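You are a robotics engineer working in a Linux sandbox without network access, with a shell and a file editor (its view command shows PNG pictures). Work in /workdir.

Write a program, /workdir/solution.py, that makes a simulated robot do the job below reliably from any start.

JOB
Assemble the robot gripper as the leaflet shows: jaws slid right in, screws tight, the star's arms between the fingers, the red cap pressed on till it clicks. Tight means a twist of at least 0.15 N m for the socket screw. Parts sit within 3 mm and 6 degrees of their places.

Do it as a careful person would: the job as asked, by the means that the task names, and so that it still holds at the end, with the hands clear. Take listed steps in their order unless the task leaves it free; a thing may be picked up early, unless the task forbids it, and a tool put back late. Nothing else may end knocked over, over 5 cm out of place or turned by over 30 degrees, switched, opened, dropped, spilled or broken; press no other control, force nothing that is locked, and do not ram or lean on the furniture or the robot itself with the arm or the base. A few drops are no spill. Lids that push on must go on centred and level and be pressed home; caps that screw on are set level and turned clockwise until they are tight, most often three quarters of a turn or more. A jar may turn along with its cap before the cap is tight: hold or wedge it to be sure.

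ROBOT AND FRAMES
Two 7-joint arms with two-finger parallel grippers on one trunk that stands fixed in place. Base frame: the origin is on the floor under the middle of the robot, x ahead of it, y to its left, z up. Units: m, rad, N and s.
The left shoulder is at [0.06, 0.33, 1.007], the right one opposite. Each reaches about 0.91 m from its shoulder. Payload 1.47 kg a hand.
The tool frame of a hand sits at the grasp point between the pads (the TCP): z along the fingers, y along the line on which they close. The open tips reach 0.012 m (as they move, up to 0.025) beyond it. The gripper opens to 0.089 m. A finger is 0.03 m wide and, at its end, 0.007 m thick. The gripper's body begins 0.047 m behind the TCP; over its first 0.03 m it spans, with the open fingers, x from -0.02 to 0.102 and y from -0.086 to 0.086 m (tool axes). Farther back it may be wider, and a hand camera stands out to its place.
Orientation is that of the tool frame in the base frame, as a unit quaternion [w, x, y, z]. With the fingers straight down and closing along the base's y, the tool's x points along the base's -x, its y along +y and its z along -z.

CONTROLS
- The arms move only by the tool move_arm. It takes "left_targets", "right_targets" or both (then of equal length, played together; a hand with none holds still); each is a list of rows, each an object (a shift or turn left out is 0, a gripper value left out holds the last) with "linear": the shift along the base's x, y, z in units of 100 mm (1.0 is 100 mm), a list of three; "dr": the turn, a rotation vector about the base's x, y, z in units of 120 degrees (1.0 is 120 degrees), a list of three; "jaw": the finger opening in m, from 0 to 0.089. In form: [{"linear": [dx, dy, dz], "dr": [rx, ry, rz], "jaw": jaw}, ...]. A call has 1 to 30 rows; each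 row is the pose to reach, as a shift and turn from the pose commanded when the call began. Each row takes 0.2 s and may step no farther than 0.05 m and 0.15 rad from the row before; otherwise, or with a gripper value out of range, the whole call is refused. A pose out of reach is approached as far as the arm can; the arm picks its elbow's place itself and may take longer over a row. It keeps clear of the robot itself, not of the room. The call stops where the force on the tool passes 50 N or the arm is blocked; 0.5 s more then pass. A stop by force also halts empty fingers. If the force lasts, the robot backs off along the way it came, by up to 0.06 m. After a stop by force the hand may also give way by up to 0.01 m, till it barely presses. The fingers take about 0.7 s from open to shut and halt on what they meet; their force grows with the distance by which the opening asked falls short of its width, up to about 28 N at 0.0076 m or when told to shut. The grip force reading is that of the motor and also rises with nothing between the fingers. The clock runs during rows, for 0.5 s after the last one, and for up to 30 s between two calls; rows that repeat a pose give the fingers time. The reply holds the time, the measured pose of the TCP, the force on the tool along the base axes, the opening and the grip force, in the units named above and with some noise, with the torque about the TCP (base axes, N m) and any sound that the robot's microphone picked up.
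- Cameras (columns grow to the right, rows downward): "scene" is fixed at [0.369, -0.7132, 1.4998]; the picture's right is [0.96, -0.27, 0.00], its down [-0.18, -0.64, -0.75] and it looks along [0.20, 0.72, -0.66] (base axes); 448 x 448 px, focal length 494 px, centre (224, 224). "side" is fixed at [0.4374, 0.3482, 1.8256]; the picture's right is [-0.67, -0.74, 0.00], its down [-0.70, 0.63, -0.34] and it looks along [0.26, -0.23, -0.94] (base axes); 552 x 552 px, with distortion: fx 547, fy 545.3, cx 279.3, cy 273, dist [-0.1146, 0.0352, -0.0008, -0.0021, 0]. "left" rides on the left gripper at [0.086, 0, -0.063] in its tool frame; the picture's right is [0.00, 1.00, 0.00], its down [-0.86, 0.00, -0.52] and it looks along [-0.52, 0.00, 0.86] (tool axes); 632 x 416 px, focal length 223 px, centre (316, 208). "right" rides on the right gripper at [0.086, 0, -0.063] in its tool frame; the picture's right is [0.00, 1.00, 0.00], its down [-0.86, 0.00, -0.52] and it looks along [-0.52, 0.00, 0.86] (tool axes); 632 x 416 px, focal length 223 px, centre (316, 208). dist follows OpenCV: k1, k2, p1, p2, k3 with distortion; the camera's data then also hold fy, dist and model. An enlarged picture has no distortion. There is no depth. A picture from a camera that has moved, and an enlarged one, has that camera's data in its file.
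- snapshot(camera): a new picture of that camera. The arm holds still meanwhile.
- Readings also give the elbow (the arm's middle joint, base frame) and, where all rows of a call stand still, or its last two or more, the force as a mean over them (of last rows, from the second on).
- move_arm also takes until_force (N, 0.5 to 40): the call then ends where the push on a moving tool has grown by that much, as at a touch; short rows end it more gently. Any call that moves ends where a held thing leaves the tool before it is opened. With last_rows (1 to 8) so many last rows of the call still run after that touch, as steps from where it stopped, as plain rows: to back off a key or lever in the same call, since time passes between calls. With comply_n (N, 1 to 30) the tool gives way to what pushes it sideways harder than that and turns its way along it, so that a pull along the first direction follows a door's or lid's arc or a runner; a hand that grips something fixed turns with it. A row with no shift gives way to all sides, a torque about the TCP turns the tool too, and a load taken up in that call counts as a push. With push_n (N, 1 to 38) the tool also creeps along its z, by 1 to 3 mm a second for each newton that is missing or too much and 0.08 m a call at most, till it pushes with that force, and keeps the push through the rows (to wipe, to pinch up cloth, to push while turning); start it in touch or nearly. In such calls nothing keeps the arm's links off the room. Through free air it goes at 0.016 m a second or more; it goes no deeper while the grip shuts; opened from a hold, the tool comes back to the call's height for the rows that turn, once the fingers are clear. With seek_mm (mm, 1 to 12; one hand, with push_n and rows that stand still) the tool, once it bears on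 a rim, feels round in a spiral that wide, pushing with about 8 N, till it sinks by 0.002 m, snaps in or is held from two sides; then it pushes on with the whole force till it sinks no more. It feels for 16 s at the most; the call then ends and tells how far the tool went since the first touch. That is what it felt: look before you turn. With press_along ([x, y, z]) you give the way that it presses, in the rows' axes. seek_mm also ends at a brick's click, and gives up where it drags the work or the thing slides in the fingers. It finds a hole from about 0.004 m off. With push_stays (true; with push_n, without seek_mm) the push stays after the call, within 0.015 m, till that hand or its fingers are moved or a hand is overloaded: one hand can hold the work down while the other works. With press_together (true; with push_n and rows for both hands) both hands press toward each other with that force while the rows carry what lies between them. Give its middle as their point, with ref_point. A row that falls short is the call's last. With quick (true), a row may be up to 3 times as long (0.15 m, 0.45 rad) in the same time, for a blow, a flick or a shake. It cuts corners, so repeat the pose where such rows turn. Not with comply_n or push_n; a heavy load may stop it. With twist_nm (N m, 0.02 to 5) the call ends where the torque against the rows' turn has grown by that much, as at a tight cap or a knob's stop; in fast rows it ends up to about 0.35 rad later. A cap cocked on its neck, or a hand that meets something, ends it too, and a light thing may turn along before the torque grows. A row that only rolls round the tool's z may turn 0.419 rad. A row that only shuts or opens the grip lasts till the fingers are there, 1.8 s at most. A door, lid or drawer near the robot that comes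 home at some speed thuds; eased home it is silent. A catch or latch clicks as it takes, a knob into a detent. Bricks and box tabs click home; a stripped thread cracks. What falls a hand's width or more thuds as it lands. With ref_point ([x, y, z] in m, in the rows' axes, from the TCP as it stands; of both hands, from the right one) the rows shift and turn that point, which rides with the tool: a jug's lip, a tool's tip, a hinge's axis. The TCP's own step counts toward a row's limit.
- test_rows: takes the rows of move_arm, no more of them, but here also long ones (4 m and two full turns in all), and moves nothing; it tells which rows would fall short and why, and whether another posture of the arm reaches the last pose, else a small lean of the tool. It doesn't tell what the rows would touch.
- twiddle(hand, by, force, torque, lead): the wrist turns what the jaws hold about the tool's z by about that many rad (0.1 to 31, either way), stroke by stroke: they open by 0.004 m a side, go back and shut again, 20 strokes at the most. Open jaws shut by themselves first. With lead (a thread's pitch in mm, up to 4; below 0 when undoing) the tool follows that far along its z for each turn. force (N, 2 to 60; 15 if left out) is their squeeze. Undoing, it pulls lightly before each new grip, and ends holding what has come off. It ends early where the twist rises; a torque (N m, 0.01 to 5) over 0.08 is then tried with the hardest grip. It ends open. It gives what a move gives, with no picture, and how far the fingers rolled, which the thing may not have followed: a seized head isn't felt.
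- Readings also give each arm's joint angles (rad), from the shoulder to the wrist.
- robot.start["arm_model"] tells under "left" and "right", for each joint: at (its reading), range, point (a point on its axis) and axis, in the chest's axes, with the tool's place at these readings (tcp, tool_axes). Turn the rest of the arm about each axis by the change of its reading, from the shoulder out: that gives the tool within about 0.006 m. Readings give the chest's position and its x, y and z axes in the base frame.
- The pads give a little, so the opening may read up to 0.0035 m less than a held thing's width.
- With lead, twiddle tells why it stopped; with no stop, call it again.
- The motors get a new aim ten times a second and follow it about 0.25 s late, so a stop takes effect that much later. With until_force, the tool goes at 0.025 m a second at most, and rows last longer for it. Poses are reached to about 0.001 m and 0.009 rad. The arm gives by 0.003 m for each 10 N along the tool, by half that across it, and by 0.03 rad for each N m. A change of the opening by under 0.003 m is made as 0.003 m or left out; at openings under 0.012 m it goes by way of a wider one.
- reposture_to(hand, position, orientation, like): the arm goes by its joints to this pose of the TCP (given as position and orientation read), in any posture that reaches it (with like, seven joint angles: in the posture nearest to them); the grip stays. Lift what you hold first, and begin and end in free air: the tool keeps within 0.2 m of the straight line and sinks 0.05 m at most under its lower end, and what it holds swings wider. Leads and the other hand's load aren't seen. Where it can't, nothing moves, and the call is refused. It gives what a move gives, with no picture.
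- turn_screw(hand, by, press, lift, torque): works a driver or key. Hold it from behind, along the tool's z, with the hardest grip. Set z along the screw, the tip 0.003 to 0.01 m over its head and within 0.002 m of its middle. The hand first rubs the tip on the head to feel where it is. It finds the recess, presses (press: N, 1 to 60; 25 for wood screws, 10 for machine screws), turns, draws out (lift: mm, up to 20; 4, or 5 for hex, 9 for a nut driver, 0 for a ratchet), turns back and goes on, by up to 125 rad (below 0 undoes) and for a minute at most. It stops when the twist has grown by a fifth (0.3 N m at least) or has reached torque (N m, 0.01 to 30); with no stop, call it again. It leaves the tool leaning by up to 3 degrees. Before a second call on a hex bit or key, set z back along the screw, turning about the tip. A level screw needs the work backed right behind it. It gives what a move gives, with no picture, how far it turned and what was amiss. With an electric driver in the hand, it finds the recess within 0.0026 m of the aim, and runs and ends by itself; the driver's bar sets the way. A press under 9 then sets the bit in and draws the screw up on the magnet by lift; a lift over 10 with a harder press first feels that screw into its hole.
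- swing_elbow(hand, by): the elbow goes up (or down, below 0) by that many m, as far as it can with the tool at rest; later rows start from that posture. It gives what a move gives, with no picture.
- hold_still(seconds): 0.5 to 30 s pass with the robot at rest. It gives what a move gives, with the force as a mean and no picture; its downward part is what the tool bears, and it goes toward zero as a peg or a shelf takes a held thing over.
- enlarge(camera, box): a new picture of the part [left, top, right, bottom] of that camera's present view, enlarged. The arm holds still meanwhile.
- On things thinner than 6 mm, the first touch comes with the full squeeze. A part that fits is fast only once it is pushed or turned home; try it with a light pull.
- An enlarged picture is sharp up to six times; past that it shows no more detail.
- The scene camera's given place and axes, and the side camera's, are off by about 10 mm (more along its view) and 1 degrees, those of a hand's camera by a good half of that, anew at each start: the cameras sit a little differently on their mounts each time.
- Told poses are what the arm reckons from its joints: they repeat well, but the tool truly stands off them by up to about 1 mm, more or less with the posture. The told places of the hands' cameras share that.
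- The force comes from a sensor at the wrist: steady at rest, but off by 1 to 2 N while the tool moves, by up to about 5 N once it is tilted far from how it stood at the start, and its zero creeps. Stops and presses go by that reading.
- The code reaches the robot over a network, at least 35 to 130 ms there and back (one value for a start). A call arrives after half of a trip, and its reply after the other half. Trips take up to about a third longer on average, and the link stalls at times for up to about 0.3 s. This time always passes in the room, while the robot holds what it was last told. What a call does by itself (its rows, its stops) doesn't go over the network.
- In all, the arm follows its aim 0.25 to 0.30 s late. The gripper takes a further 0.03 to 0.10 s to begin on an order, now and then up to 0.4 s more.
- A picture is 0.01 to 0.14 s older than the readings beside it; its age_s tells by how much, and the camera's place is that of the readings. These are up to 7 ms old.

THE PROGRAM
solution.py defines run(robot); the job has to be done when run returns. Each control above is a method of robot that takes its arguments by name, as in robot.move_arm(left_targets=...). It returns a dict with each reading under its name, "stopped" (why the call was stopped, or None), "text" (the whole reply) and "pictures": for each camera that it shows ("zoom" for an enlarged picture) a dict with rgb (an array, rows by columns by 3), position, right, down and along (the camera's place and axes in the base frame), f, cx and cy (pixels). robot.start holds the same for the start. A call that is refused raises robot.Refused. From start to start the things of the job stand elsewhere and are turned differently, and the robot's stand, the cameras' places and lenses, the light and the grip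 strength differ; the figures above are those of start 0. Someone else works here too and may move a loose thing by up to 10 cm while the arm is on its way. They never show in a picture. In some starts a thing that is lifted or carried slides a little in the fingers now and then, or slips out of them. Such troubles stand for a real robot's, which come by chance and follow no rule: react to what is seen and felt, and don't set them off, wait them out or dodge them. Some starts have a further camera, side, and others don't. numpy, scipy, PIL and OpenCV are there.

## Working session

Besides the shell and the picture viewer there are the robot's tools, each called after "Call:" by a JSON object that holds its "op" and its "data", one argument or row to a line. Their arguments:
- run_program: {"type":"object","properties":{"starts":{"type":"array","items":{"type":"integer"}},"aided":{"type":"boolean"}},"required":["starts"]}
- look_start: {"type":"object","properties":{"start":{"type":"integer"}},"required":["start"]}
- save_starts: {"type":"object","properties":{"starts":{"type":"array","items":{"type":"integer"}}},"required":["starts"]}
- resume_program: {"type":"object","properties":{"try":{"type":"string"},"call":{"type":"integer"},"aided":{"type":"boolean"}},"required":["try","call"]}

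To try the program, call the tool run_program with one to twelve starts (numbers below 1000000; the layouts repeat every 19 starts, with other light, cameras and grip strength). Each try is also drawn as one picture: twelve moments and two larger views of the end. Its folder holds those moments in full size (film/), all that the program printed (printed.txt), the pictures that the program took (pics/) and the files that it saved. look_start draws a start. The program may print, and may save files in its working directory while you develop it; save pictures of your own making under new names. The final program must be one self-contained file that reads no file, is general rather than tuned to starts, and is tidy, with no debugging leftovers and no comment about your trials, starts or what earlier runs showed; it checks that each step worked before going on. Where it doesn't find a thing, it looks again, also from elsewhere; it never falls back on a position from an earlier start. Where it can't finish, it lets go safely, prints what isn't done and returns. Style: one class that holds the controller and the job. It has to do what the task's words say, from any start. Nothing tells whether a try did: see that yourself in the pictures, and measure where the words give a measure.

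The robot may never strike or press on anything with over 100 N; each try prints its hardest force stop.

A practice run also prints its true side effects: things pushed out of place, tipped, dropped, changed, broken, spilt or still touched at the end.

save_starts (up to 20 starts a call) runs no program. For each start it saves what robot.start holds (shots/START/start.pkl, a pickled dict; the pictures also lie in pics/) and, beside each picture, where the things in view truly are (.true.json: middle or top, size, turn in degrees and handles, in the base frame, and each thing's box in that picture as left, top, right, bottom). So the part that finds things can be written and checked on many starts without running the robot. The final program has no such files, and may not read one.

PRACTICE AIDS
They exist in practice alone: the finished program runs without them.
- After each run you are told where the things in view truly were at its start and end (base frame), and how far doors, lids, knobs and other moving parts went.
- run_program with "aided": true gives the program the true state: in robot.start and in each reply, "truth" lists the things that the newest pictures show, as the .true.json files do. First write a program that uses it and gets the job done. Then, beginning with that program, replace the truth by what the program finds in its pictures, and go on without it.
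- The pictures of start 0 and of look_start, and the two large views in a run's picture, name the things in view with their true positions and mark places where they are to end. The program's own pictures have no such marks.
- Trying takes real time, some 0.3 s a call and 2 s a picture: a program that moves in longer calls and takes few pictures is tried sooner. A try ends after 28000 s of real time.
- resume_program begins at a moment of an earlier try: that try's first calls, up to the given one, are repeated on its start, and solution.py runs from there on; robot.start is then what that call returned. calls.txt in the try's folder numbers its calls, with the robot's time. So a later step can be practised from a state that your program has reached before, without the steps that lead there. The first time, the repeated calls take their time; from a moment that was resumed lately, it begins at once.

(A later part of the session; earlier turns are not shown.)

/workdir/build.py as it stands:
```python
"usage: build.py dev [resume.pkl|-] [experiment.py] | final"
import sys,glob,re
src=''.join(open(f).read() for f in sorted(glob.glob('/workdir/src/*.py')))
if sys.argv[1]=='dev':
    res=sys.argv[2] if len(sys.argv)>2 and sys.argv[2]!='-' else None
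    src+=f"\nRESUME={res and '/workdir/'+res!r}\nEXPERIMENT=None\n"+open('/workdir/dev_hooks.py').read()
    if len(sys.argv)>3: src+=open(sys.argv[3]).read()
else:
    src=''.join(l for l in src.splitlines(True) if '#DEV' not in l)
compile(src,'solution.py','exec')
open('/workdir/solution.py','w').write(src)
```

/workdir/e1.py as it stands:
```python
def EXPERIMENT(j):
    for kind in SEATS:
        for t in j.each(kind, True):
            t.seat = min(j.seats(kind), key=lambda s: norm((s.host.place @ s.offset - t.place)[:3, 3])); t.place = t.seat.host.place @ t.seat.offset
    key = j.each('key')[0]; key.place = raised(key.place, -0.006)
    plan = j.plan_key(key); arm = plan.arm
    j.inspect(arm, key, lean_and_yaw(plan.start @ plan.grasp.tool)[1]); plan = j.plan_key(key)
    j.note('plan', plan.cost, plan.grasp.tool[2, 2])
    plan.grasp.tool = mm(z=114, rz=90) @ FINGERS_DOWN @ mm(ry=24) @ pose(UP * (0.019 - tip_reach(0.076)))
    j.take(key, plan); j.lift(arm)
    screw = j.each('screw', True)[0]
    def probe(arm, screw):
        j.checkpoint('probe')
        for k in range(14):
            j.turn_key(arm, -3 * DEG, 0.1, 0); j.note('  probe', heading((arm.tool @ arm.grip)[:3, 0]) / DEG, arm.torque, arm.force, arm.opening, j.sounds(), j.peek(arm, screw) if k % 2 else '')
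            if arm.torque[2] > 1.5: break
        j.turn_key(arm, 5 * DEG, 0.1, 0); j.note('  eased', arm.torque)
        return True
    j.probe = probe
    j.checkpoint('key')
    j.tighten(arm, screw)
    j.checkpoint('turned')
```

```bash
cd /workdir && ls && wc -l src/*.py dev_hooks.py e1.py build.py && cat src/a_geom.py src/b_models.py
```

```text
base.py
build.py
cal0.pkl
dev_collect.py
dev_hooks.py
e1.py
fit0.pkl
pics
runs
shots
solution.py
src
start0
t1.py
t2.py
t3.py
t4.py
t5.py
t6.py
t7.py
tools
truth0.pkl
v
   324 src/a_geom.py
   196 src/b_models.py
   160 src/c_fit.py
   311 src/d_find.py
   271 src/e_motion.py
   173 src/f_survey.py
   191 src/g_handle.py
   145 src/h_job.py
    64 dev_hooks.py
    22 e1.py
    11 build.py
  1868 total
"""Assembles the three-jaw robot gripper that the leaflet shows.

Every thing on the bench has a solid model. The models' edges are fitted to the
hand cameras' pictures to calibrate the cameras, to find the parts, to measure how
a part sits in the fingers and to check it in its place. The same models keep the
hands clear when grasps are planned.
"""
import contextlib
import functools
import itertools
from types import SimpleNamespace as Record

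import cv2
import numpy as np
from scipy import ndimage, stats
from scipy.spatial import ConvexHull
from scipy.spatial.transform import Rotation

MM = 1e-3
DEG = np.pi / 180
UP = np.array([0.0, 0.0, 1.0])
HANDS = ("left", "right")


# ---------------------------------------------------------------- poses (4 x 4)

def pose(shift=(0, 0, 0), turn=(0, 0, 0)):
    result = np.eye(4)
    result[:3, :3] = cv2.Rodrigues(np.array(turn, float))[0]
    result[:3, 3] = shift
    return result


def mm(x=0.0, y=0.0, z=0.0, rx=0.0, ry=0.0, rz=0.0):
    """A pose from millimetres and degrees."""
    return pose(np.array([x, y, z]) * MM, np.array([rx, ry, rz]) * DEG)


def inv(frame):
    result = np.eye(4)
    result[:3, :3] = frame[:3, :3].T
    result[:3, 3] = -frame[:3, :3].T @ frame[:3, 3]
    return result


def carry(frame, points):
    return points @ frame[:3, :3].T + frame[:3, 3]


def turn_between(start, goal):
    return Rotation.from_matrix(goal[:3, :3] @ start[:3, :3].T).as_rotvec()


def nudged(frame, shift=(0, 0, 0), turn=(0, 0, 0), pivot=None):
    """The pose shifted, and turned about a pivot (its own origin if none), in base axes."""
    pivot = frame[:3, 3] if pivot is None else pivot
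    return pose(pivot + shift, turn) @ pose(-pivot) @ frame


def between(start, goal, share):
    return nudged(start, share * (goal - start)[:3, 3], share * turn_between(start, goal))


def separation(first, second):
    """How far apart two poses are, with their turn counted at a lever of 0.1 m."""
    return norm((first - second)[:3, 3]) + 0.1 * norm(turn_between(first, second))


def raised(frame, height):
    return pose(UP * height) @ frame


def norm(vectors):
    return np.linalg.norm(vectors, axis=-1)


def heading(vector):
    return np.arctan2(vector[1], vector[0])


def wrap(angle, period=2 * np.pi):
    return (angle + period / 2) % period - period / 2


def swing(start, goal):
    """The shortest turn that takes one unit vector to another."""
    axis = np.cross(start, goal)
    if norm(axis) < 1e-9:
        return np.zeros(3) if start @ goal > 0 else np.pi * np.roll(start, 1)
    return axis / norm(axis) * np.arctan2(norm(axis), start @ goal)


# ---------------------------------------------------------------- solid models

def solid(outline, span=None, at=None, holes=(), drawn=True, smooth=False):
    """An outline in mm, extruded over a span of z or, with no span, revolved as (r, z)."""
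    outline = np.array(outline, float) * MM
    low, high = outline.min(0), outline.max(0)
    if span is None:
        hull = np.array([(x, y, z) for radius, z in outline for x, y in arc(radius, 0, 360, count=25)])
    else:
        hull = np.array([(x, y, z * MM) for x, y in outline for z in span])
    cell = max(0.08 * MM, (high - low).max() / 600)
    corner = low - 5 * MM
    inside = np.zeros(((high + 5 * MM - corner) / cell).astype(int)[::-1], np.uint8)
    for side in (1, -1) if span is None else (1,):
        cv2.fillPoly(inside, [np.round((outline * (side, 1) - corner) / cell).astype(np.int32)], 1)
    field = (cv2.distanceTransform(1 - inside, cv2.DIST_L2, 5)
             - cv2.distanceTransform(inside, cv2.DIST_L2, 5)) * cell
    at = np.eye(4) if at is None else at
    low, high = carry(at, hull).min(0), carry(at, hull).max(0)
    return Record(outline=outline, round=span is None, hull=hull, bounds=np.array([hull.min(0), hull.max(0)]),
                  at=at, back=inv(at), middle=(low + high) / 2, half=(high - low) / 2, holes=holes,
                  field=field, corner=corner, cell=cell, drawn=drawn, smooth=smooth)


def box(x, y, z, **more):
    return solid([(x[0], y[0]), (x[1], y[0]), (x[1], y[1]), (x[0], y[1])], z, **more)


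def rod(radius, low, high, **more):
    return solid([(0, low), (radius, low), (radius, high), (0, high)], **more)


def soft_box(half, radius, at):
    """The solids of a box with rounded edges."""
    solids = []
    for axis in range(3):
        x, y, z = np.roll(half, -axis) - radius
        frame = at @ pose(turn=np.ones(3) * axis * 120 * DEG / np.sqrt(3))
        solids.append(box((-x, x), (-y, y), (-z - radius, z + radius), at=frame, drawn=False))
        solids += [rod(radius, -z, z, at=frame @ mm(u, v), smooth=True) for u in (-x, x) for v in (-y, y)]
    return solids


def bore(radius, low, top, chamfer, **more):
    wide = radius + chamfer
    return solid([(0, low), (radius, low), (radius, top - chamfer), (wide, top), (wide, top + 3), (0, top + 3)],
                 **more)


def arc(radius, start, end, centre=(0, 0), count=16):
    return [(centre[0] + radius * np.cos(a), centre[1] + radius * np.sin(a))
            for a in np.linspace(start, end, count) * DEG]


def solid_distance(piece, points):
    """Signed distance from points in the model's frame to one solid."""
    local = carry(piece.back, points)
    across = np.hypot(local[..., 0], local[..., 1]) if piece.round else local[..., 0]
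    u = (across - piece.corner[0]) / piece.cell
    v = (local[..., 2 if piece.round else 1] - piece.corner[1]) / piece.cell
    column, row = np.clip(u, 0, piece.field.shape[1] - 1), np.clip(v, 0, piece.field.shape[0] - 1)
    result = piece.field[(row + 0.5).astype(int), (column + 0.5).astype(int)]
    result = result + np.hypot(u - column, v - row) * piece.cell
    if not piece.round:
        beyond = np.maximum(piece.bounds[0, 2] - local[..., 2], local[..., 2] - piece.bounds[1, 2])
        result = np.where((result > 0) & (beyond > 0), np.hypot(result, beyond), np.maximum(result, beyond))
    for hole in piece.holes:
        result = np.maximum(result, -solid_distance(hole, points))
    return result


def distance(solids, points):
    return np.min([solid_distance(piece, points) for piece in solids], axis=0)


def grid(*ranges):
    return np.stack(np.meshgrid(*ranges, indexing="ij"), -1).reshape(-1, len(ranges))


def along_line(start, end, spacing):
    count = max(1, int(round(norm(end - start) / spacing)))
    return start + np.outer((np.arange(count) + 0.5) / count, end - start)


def solid_edges(piece, spacing):
    """The edges of one solid, each as (points, tangents) in the solid's own frame."""
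    if piece.round:
        for radius, z in piece.outline[piece.outline[:, 0] > 0]:
            a = np.linspace(0, 2 * np.pi, max(16, int(2 * np.pi * radius / spacing)), endpoint=False)
            yield np.c_[radius * np.cos(a), radius * np.sin(a), z + 0 * a], np.c_[-np.sin(a), np.cos(a), 0 * a]
        return
    low, high = piece.bounds[:, 2]
    for a, b in zip(piece.outline, np.roll(piece.outline, -1, 0)):
        for start, end in np.array([[(*a, low), (*b, low)], [(*a, high), (*b, high)], [(*a, low), (*a, high)]]):
            points = along_line(start, end, spacing)
            yield points, np.tile((end - start) / norm(end - start), (len(points), 1))


def is_crease(solids, points, tangents):
    """Tells real edges from seams and buried edges by the share of matter around them."""
    first = np.cross(tangents, (0.31, 0.53, 0.79))
    first /= norm(first)[:, None]
    a = np.linspace(0, 2 * np.pi, 48, endpoint=False)[:, None, None]
    ring = points + 0.8 * MM * (first * np.cos(a) + np.cross(tangents, first) * np.sin(a))
    share = (distance(solids, ring) < 0).mean(0)
    return ((share > 0.1) & (share < 0.46)) | ((share > 0.66) & (share < 0.92))


def skin_of(solids, spacing):
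    """Points all over the surface."""
    clouds = []
    for piece in solids:
        rim = np.concatenate([piece.outline] + [along_line(a, b, spacing) for a, b in
                                                zip(piece.outline, np.roll(piece.outline, -1, 0))
                                                if norm(b - a) > spacing])
        if piece.round:
            cloud = [(x, y, z) for radius, z in rim for x, y in arc(radius, 0, 360, count=int(7 * radius / spacing) + 1)]
        else:
            x, y, z = (np.linspace(a, b, int((b - a) / spacing) + 2) for a, b in piece.bounds.T)
            cloud = np.r_[[(*point, height) for point in rim for height in z], grid(x, y, z[[0, -1]])]
        clouds.append(carry(piece.at, np.array(cloud)))
    points = np.concatenate(clouds)
    return points[abs(distance(solids, points)) < 0.7 * MM]


def model(solids, colour=None, spacing=1.0, folds=1, flips=False):
    """A rigid thing: its solids, points on its edges and its surface, and its round flanks. It looks the
    same `folds` times in a turn about z (0 if it is round) and, if it `flips`, also upside down."""
    spacing *= MM
    points, tangents, flanks = [], [], []
    for piece in [each for piece in solids if piece.drawn for each in (piece, *piece.holes)]:
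        for edge, tangent in () if piece.smooth else solid_edges(piece, spacing):
            points.append(carry(piece.at, edge))
            tangents.append(tangent @ piece.at[:3, :3].T)
        if piece.round:
            flanks += [(piece, along_line(a, b, spacing), (b[0] - a[0]) / (b[1] - a[1]))
                       for a, b in zip(piece.outline, np.roll(piece.outline, -1, 0))
                       if abs(b[1] - a[1]) > 1.6 * MM and a[0] + b[0] > 0]
    points, tangents = np.concatenate(points), np.concatenate(tangents)
    real = is_crease(solids, points, tangents)
    skin = skin_of(solids, 2.2 * spacing)
    hull = np.concatenate([carry(piece.at, piece.hull) for piece in solids])
    low, high = hull.min(0), hull.max(0)
    middle = (low + high) / 2 * (1 if folds == 1 else UP)
    shape = Record(solids=solids, colour=colour, points=points[real], tangents=tangents[real], flanks=flanks,
                   skin=skin, hull=hull, middle=middle, radius=norm(hull - middle).max(), low=low, high=high,
                   folds=folds, flips=flips, sketches={})
    shape.rests = rests_of(shape) if colour else []
    return shape


def rests_of(shape):
    """The ways in which a model can rest on a plane, upright first, each with marks on its upper side."""
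    inner = grid(*(np.linspace(a, b, 21) for a, b in zip(shape.low, shape.high)))
    centre = inner[distance(shape.solids, inner) < 0].mean(0)

    def stays(down, angle):
        tipped = carry(pose(turn=swing(UP, down)), np.c_[arc(np.sin(angle), 0, 360), np.full(16, np.cos(angle))])
        heights = ((shape.hull - centre) @ np.r_[[down], tipped].T).max(0)
        return heights[0] < heights.min() + 0.06 * MM

    downs = [-UP]
    for down in ConvexHull(shape.hull).equations[:, :3]:
        bearing = wrap(heading(down) + 0.1, 2 * np.pi / shape.folds) - 0.1 if shape.folds else 0
        down = np.array([norm(down[:2]) * np.cos(bearing), norm(down[:2]) * np.sin(bearing), down[2]])
        if all(down @ other < 0.99 for other in downs) and not (shape.flips and down[2] > 0.1) and stays(down, 0.1):
            downs.append(down)
    rests = []
    for down in downs:
        place = pose(turn=swing(down, -UP)) @ pose(-shape.middle)
        place = raised(place, -carry(place, shape.hull)[:, 2].min())
        marks = shape.skin[(distance(shape.solids, shape.skin + down * MM) < -0.6 * MM)
                           & ~hidden_by(shape, shape.skin, shape.middle - down, -0.25 * MM)]
        folds = shape.folds if abs(down[2]) > 0.99 else 1 + shape.flips
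        width = norm(carry(place, shape.hull)[:, :2]).max()
        rests.append(Record(place=place, marks=marks[np.linspace(0, len(marks) - 1, 12).astype(int)],
                            steady=stays(down, 0.5), period=2 * np.pi / max(folds, 1),
                            yaws=int(max(width / (0.9 * MM), 24) / folds) if folds else 1))
    return rests


def clearance(things, points, limit=0.02):
    """The distance from each point to the nearest of the (model, pose) things, up to a limit."""
    result = np.full(len(points), limit)
    columns = np.ascontiguousarray(points.T)
    for shape, place in things:
        middle, reach = carry(place, shape.middle), shape.radius + limit
        near = np.flatnonzero(abs(columns[1] - middle[1]) < reach)
        near = near[abs(columns[0, near] - middle[0]) < reach]
        local = carry(inv(place), points[near])
        for piece in shape.solids if len(near) else ():
            close = np.arange(len(near))
            for axis in (2, 1, 0):
                close = close[abs(local[close, axis] - piece.middle[axis]) < piece.half[axis] + limit]
            if len(close):
                result[near[close]] = np.minimum(result[near[close]], solid_distance(piece, local[close]))
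    return result


def edges_from(shape, eye):
    """Points and tangents of the creases and of the round flanks' outlines, for an eye in the model's frame."""
    points, tangents = [], []
    for piece, rings, slope in shape.flanks:
        local = carry(piece.back, eye)
        cosine = (rings[0, 0] + slope * (local[2] - rings[0, 1])) / max(np.hypot(*local[:2]), 1e-6)
        for side in (1, -1) if abs(cosine) < 1 else ():
            a = heading(local) + side * np.arccos(cosine)
            points.append(carry(piece.at, np.c_[rings[:, 0] * np.cos(a), rings[:, 0] * np.sin(a), rings[:, 1]]))
            tangent = np.array([slope * np.cos(a), slope * np.sin(a), 1]) / np.hypot(slope, 1)
            tangents.append(np.tile(piece.at[:3, :3] @ tangent, (len(rings), 1)))
    if not points:
        return shape.points, shape.tangents
    points, tangents = np.concatenate(points), np.concatenate(tangents)
    real = abs(distance(shape.solids, points)) < 0.4 * MM
    return np.r_[shape.points, points[real]], np.r_[shape.tangents, tangents[real]]


def hidden_by(shape, points, eye, margin):
    """Which points lie behind the model, grown by a margin; all in the model's frame."""
    hidden = np.zeros(len(points), bool)
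    for piece in shape.solids:
        start = carry(piece.back, points)
        ray = carry(piece.back, eye) - start + 1e-12
        ends = (piece.bounds[:, None] + np.array([-margin, margin])[:, None, None] - start) / ray
        enter, leave = np.maximum(ends.min(0).max(1), 0), np.minimum(ends.max(0).min(1), 1)
        rays = np.flatnonzero((leave > enter) & ~hidden)
        if len(rays):
            steps = int(((leave - enter) * norm(ray))[rays].max() / (1.5 * MM)) + 4
            share = enter[rays, None] + np.outer((leave - enter)[rays], np.linspace(0, 1, min(steps, 60)) ** 1.5)
            samples = points[rays, None] + share[..., None] * (eye - points[rays])[:, None]
            hidden[rays] = (solid_distance(piece, samples) < margin).any(1)
    return hidden


# ---------------------------------------------------------------- the things of the job (mm)

THIRDS = (0, 120, 240)
SIDE_ON = mm(rx=90)


def sector(half_slot, outer, flare_at, flare):
    """The land between two of the body's slots; its slot walls flare towards the rim."""
    rim, hub = np.arcsin((half_slot + flare) / outer) / DEG, np.arcsin(half_slot / 24.35) / DEG
    mirrored = carry(mm(rz=120), np.array([flare_at, -half_slot, 0]))[:2]
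    return [(flare_at, half_slot), *arc(outer, rim, 120 - rim), mirrored, *arc(24.35, 120 - hub, hub, count=9)]


def rounded(half_x, half_y, radius):
    return [point for k, (x, y) in enumerate(((1, 1), (-1, 1), (-1, -1), (1, -1)))
            for point in arc(radius, 90 * k, 90 * k + 90, (x * (half_x - radius), y * (half_y - radius)), 3)]


def nosed(half_width, chamfer_x, chamfer_y):
    side = [(-23.45, half_width - chamfer_y), (-23.45 + chamfer_x, half_width), (23.45, half_width)]
    return side + [(x, -y) for x, y in side[::-1]]


def tongue(half_width, back, front, radius):
    side = [(half_width, back), *arc(radius, 0, 90, (half_width - radius, front - radius), 4)]
    return side + [(-x, z) for x, z in side[::-1]]


def build_models():
    """Each model stands on its origin with z up, as it does in the finished gripper; x points outward."""
    star_arm = [(7, -5.9), *arc(9.3, -141, 141, (50, 0), 11), (7, 5.9)]
    return {
        "body": model([
            box((-74, 74), (-74, 74), (0, 12), drawn=False),
            rod(50, 12, 29, drawn=False),
            rod(62.4, 28, 42, drawn=False),
            solid([(24.3, 41), (62.4, 41), (62.4, 66), (24.3, 66)]),
            *[solid(sector(15.67, 62.4, 55.5, 1.7), (66, 74.9), at=mm(rz=a)) for a in THIRDS],
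            *[solid(sector(10.7, 52.75, 46.2, 1.85), (74.9, 84.8), at=mm(rz=a)) for a in THIRDS],
            *[rod(6.4, 12, 18, at=mm(x, y)) for x in (-61, 61) for y in (-61, 61)],
            *[rod(6, 62, 80, at=mm(z=47, rz=a) @ mm(ry=90), drawn=False) for a in (150, 210)],
        ], spacing=2.0),
        "sleeve": model([solid([(19.5, 0), (23.6, 0), (23.6, 23), (22.6, 24), (20.5, 24), (19.5, 23)])],
                        "yellow", 1.5, folds=0, flips=True),
        "piston": model([solid([(0, 0), (18.85, 0), (18.85, 22), (17.9, 23), (15, 23), (15, 43), (14, 44), (6.95, 44),
                                (6.95, 87), (6, 88), (4.5, 88), (4.5, 109.5), (3, 111), (0, 111)])],
                        "bright", 1.5, folds=0),
        "jaw": model([
            solid(nosed(14.9, 3.9, 2.9), (0, 7.9)),
            solid(nosed(9.9, 2.9, 1.9), (7.9, 18)),
            box((-14.4, 23.45), (-9.9, 9.9), (10, 30.9), holes=[bore(5.3, 19, 30.9, 0.8, at=mm(14.5)),
                                                                bore(4.2, 19, 30.9, 0.8, at=mm(-5))]),
        ], "black", 1.5),
        "cover": model([solid([(7.9, 0), (22.5, 0), (22.5, 2.3), (12, 2.3), (12, 13.8), (11, 14.8), (7.9, 14.8)])],
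                       "blue", 1.5, folds=0),
        "dowel": model([solid([(0, 0), (4, 0), (5, 1), (5, 21), (4, 22), (0, 22)])], "bright", 0.8,
                       folds=0, flips=True),
        "finger": model([
            box((-19.6, 20), (-11.9, 11.9), (0, 12.9), holes=[bore(4.5, -3, 12.9, 1, at=mm(-10.5))]),
            solid([(2.3, 12.9), (20, 12.9), (20, 40), (11, 61.7), (2.3, 61.7)], (-11.9, 11.9), at=SIDE_ON),
            box((0.9, 2.3), (-8.8, 8.8), (44.3, 59.7)),
        ], "bright", 1.5),
        "screw": model([solid([(0, 0), (3.3, 0), (4, 0.7), (4, 20), (6.5, 20), (6.5, 27.8), (3.6, 27.8), (3.6, 23),
                               (0, 23)])], "black", 0.8, folds=0),
        "star": model([
            solid([(4.95, 0), (10.1, 0), (10.1, 13.9), (4.95, 13.9)]),
            *[solid(star_arm, (0, 3.6), at=mm(rz=a)) for a in THIRDS],
        ], "yellow", 1.5, folds=3),
        "cap": model([solid([(0, 10), (4.7, 10), (4.7, 0), (10, 0), (10, 12.8), (7, 15.8), (0, 15.8)])], "red",
                     folds=0),
        "key": model([
            solid(arc(3.4, 30, 330, count=6), (0, 89)),
            solid([(0, 88.5), (4.9, 88.5), (8.5, 105), (0, 105)]),
            *soft_box((38, 10, 10), 4.8, mm(z=114)),
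        ], "yellow", 1.5, folds=2),
        "tip": model([solid(arc(3.4, 30, 330, count=6), (0, 12)), rod(3.5, 11, 30, drawn=False)], spacing=0.3),
        "socket": model([solid([(0, 0), (4, 0), (4, 20), (6.5, 20), (6.5, 27.8), (0, 27.8)],
                               holes=[solid(arc(3.55, 30, 330, count=6), (23, 27.8))])], spacing=0.4),
        "holder": model([solid(rounded(21.9, 21.9, 3), (0, 49.3), holes=[bore(4, 4, 49.3, 1)]),
                         box((-8.9, 8.9), (-38, 38), (0, 3))], "bright", 2.0, folds=2),
        "rack": model([solid(rounded(34.9, 57.4, 4), (0, 21.6),
                             holes=[bore(5, 4, 21.6, 1, at=mm(x, y)) for x in (-20, 20) for y in (-40, 0, 40)]),
                       box((-8.9, 8.9), (-73.4, 73.4), (0, 3))], "bright", 2.0, folds=2),
        "fingertip": model([
            solid(tongue(14.6, -38.6, -1.4, 2.9), (-2.1, 0), at=SIDE_ON),
            solid(tongue(15.7, -39.8, 0, 3.7), (-7, -2.1), at=SIDE_ON),
            solid(tongue(7.9, -50, -7.1, 7.2), (-13.8, -7), at=SIDE_ON),
            rod(6, -13.2, 13.2, at=mm(0, 10.7, -45.9, ry=90)),
            solid([(1, -43), (17, -43), (38, -60), (38, -80), (-14, -80), (-14, -62)], (-12.5, 12.5),
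                  at=mm(rz=90) @ SIDE_ON, drawn=False),
        ], spacing=1.1),
    }


# Opposite faces to grip by: their turn about z from facing along y, the width between them, the
# middle of that width, and the faces' extent across and along z.
GRIP_FACES = {
    "sleeve": [(0, 47.2, 0, (0, 0), (1, 23.5))],
    "piston": [(0, 13.9, 0, (0, 0), (45, 87)), (0, 37.7, 0, (0, 0), (1, 22))],
    "jaw": [(0, 19.8, 0, (-13, 22), (9, 30.5)), (90, 37.9, 4.5, (-9, 9), (19, 30.5)), (90, 46.9, 0, (-8, 8), (0, 17))],
    "cover": [(0, 24, 0, (0, 0), (3, 14))],
    "dowel": [(0, 10, 0, (0, 0), (1, 21))],
    "finger": [(0, 23.8, 0, (3, 14), (2, 60)), (90, 39.6, 0.2, (-11, 11), (0, 12.5))],
    "screw": [(0, 13, 0, (0, 0), (20, 27.5))],
    "star": [(0, 20.2, 0, (0, 0), (4, 13.5))],
    "cap": [(0, 20, 0, (0, 0), (0, 12.8))],
    "key": [(0, 20, 0, (-12, 12), (107, 121)), (90, 5.9, 0, (0, 0), (60, 75))],
}


# ---------------------------------------------------------------- the robot's hand

CAMERA_MOUNT = mm(86, 0, -63) @ mm(ry=-31.11) @ mm(rz=90)
FINGERS_DOWN = mm(ry=180)


def tip_reach(opening):
    """How far the fingertips stand beyond the TCP: their links swing on an arc."""
    return np.sqrt(0.055 ** 2 - (opening / 2 - 0.009) ** 2) - 0.0299


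def fingertip_poses(opening):
    return [mm(rz=side) @ pose((0, opening / 2, tip_reach(opening))) for side in (0, 180)]


@functools.lru_cache(maxsize=None)
def hand_points(opening_mm):
    """Points over the hand and wrist in the tool frame, and the extra room that each of them needs."""
    opening = opening_mm * MM
    half, tip, heel = opening_mm / 2, tip_reach(opening) / MM, 62 + 0.27 * opening_mm
    pad = skin_of([solid(tongue(15.7, -40, 0, 3.7), (-7, 0), at=SIDE_ON),
                   solid(tongue(7.9, -40, -7.1, 7.2), (-13.8, -6), at=SIDE_ON)], 3 * MM)
    links = [(half + 1, tip - 40), (half + 17, tip - 40), (half + 40, tip - 52), (heel, tip - 60), (heel, -75), (5, -75),
             (5, -47)]
    bulk = skin_of([*[solid(links, (-15, 15), at=mm(rz=a) @ SIDE_ON) for a in (-90, 90)],
                    solid([(-22, -47), (22, -47), (40, -75), (70, -75), (70, -52), (112, -52), (112, -130),
                           (-57, -130), (-57, -78), (-40, -75)], (-52, 52), at=SIDE_ON),
                    rod(48, -330, -110)], 8 * MM)
    pads = np.concatenate([carry(place, pad) for place in fingertip_poses(opening)])
    return np.r_[pads, bulk], np.repeat((0, 3 * MM), (len(pads), len(bulk)))


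def tool_pose(position, yaw, lean=(0, 0, 0)):
    return pose(position, lean) @ pose(turn=UP * yaw) @ FINGERS_DOWN


def lean_and_yaw(tool):
    lean = swing(-UP, tool[:3, 2])
    return lean, heading((pose(turn=-lean) @ tool @ FINGERS_DOWN)[:3, 0])


def grasps_of(shape, faces):
    """Ways to hold a model: the tool's pose in the model's frame, the width, and how poor the hold is."""
    grasps = []
    pitches = [*range(-165, 181, 15), -22, -8, 8, 22]
    for (turn, width, middle, across, heights), pitch in itertools.product(faces, pitches):
        if shape.folds == 0 and pitch < 0:
            continue
        frame = mm(x=middle, rz=turn)
        tool = frame @ FINGERS_DOWN @ mm(ry=pitch)
        face = carry(inv(tool) @ frame, grid(np.linspace(*across, 9), [0], np.linspace(*heights, 61)) * MM) / MM
        pads = hand_points(round(width + 2))[0][::3]
        pads = pads[pads[:, 2] > -0.06]
        for depth, offset in itertools.product((5, 6.5, 8, 10, 13, 18, 28), (0, -3.5, 3.5, -7, 7, -10, 10)):
            tip = face[:, 2].min() + depth
            covered = face[face[:, 2] < tip - 1]
            centre = covered[:, 0].mean() + offset
            contact = covered[abs(covered[:, 0] - centre) < 13.5]
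            length = norm(np.ptp(contact, axis=0))
            held = tool @ pose((centre * MM, 0, tip * MM - tip_reach(width * MM)))
            if length < 3.5 or tip > face[:, 2].max() + 5 or any(
                    clearance([(shape, inv(held @ mm(z=-back)))], pads, MM).min() < 0.4 * MM for back in (0, 12)):
                continue
            cost = (5 / length) ** 2 + 3 / length + 0.4 * (offset / 10) ** 2
            grasps += [Record(tool=held @ mm(rz=side), width=width * MM, depth=depth * MM, cost=cost)
                       for side in (0, 180)]
    return grasps


def alike(shape, place, count=24):
    """The poses in which a model looks just as in this one."""
    folds = shape.folds or count
    flips = [np.eye(4), nudged(np.eye(4), turn=(0, np.pi, 0), pivot=shape.middle)][:1 + shape.flips]
    return [place @ mm(rz=360 * k / folds) @ flip for flip in flips for k in range(folds)]


@functools.lru_cache(maxsize=None)
def hand_corners(opening_mm):
    """The few points of the hand that are the first to meet something."""
    opening = opening_mm * MM
    pad = np.r_[grid([-15.7, 15.7], [0.5, 7], [-3.5, -20]), grid([-12, -4, 4, 12], [0.5, 7], [0]),
                grid([-5, 5], [13.8], [-9]), grid([-15, 15], [17], [-42]), grid([0], [40], [-52])] * MM
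    return np.concatenate([carry(place, pad) for place in fingertip_poses(opening)]
                          + [grid([-22, 22, 112], [-40, 0, 40], [-50]) * MM, grid([-50], [0], [-85, -150]) * MM])
```

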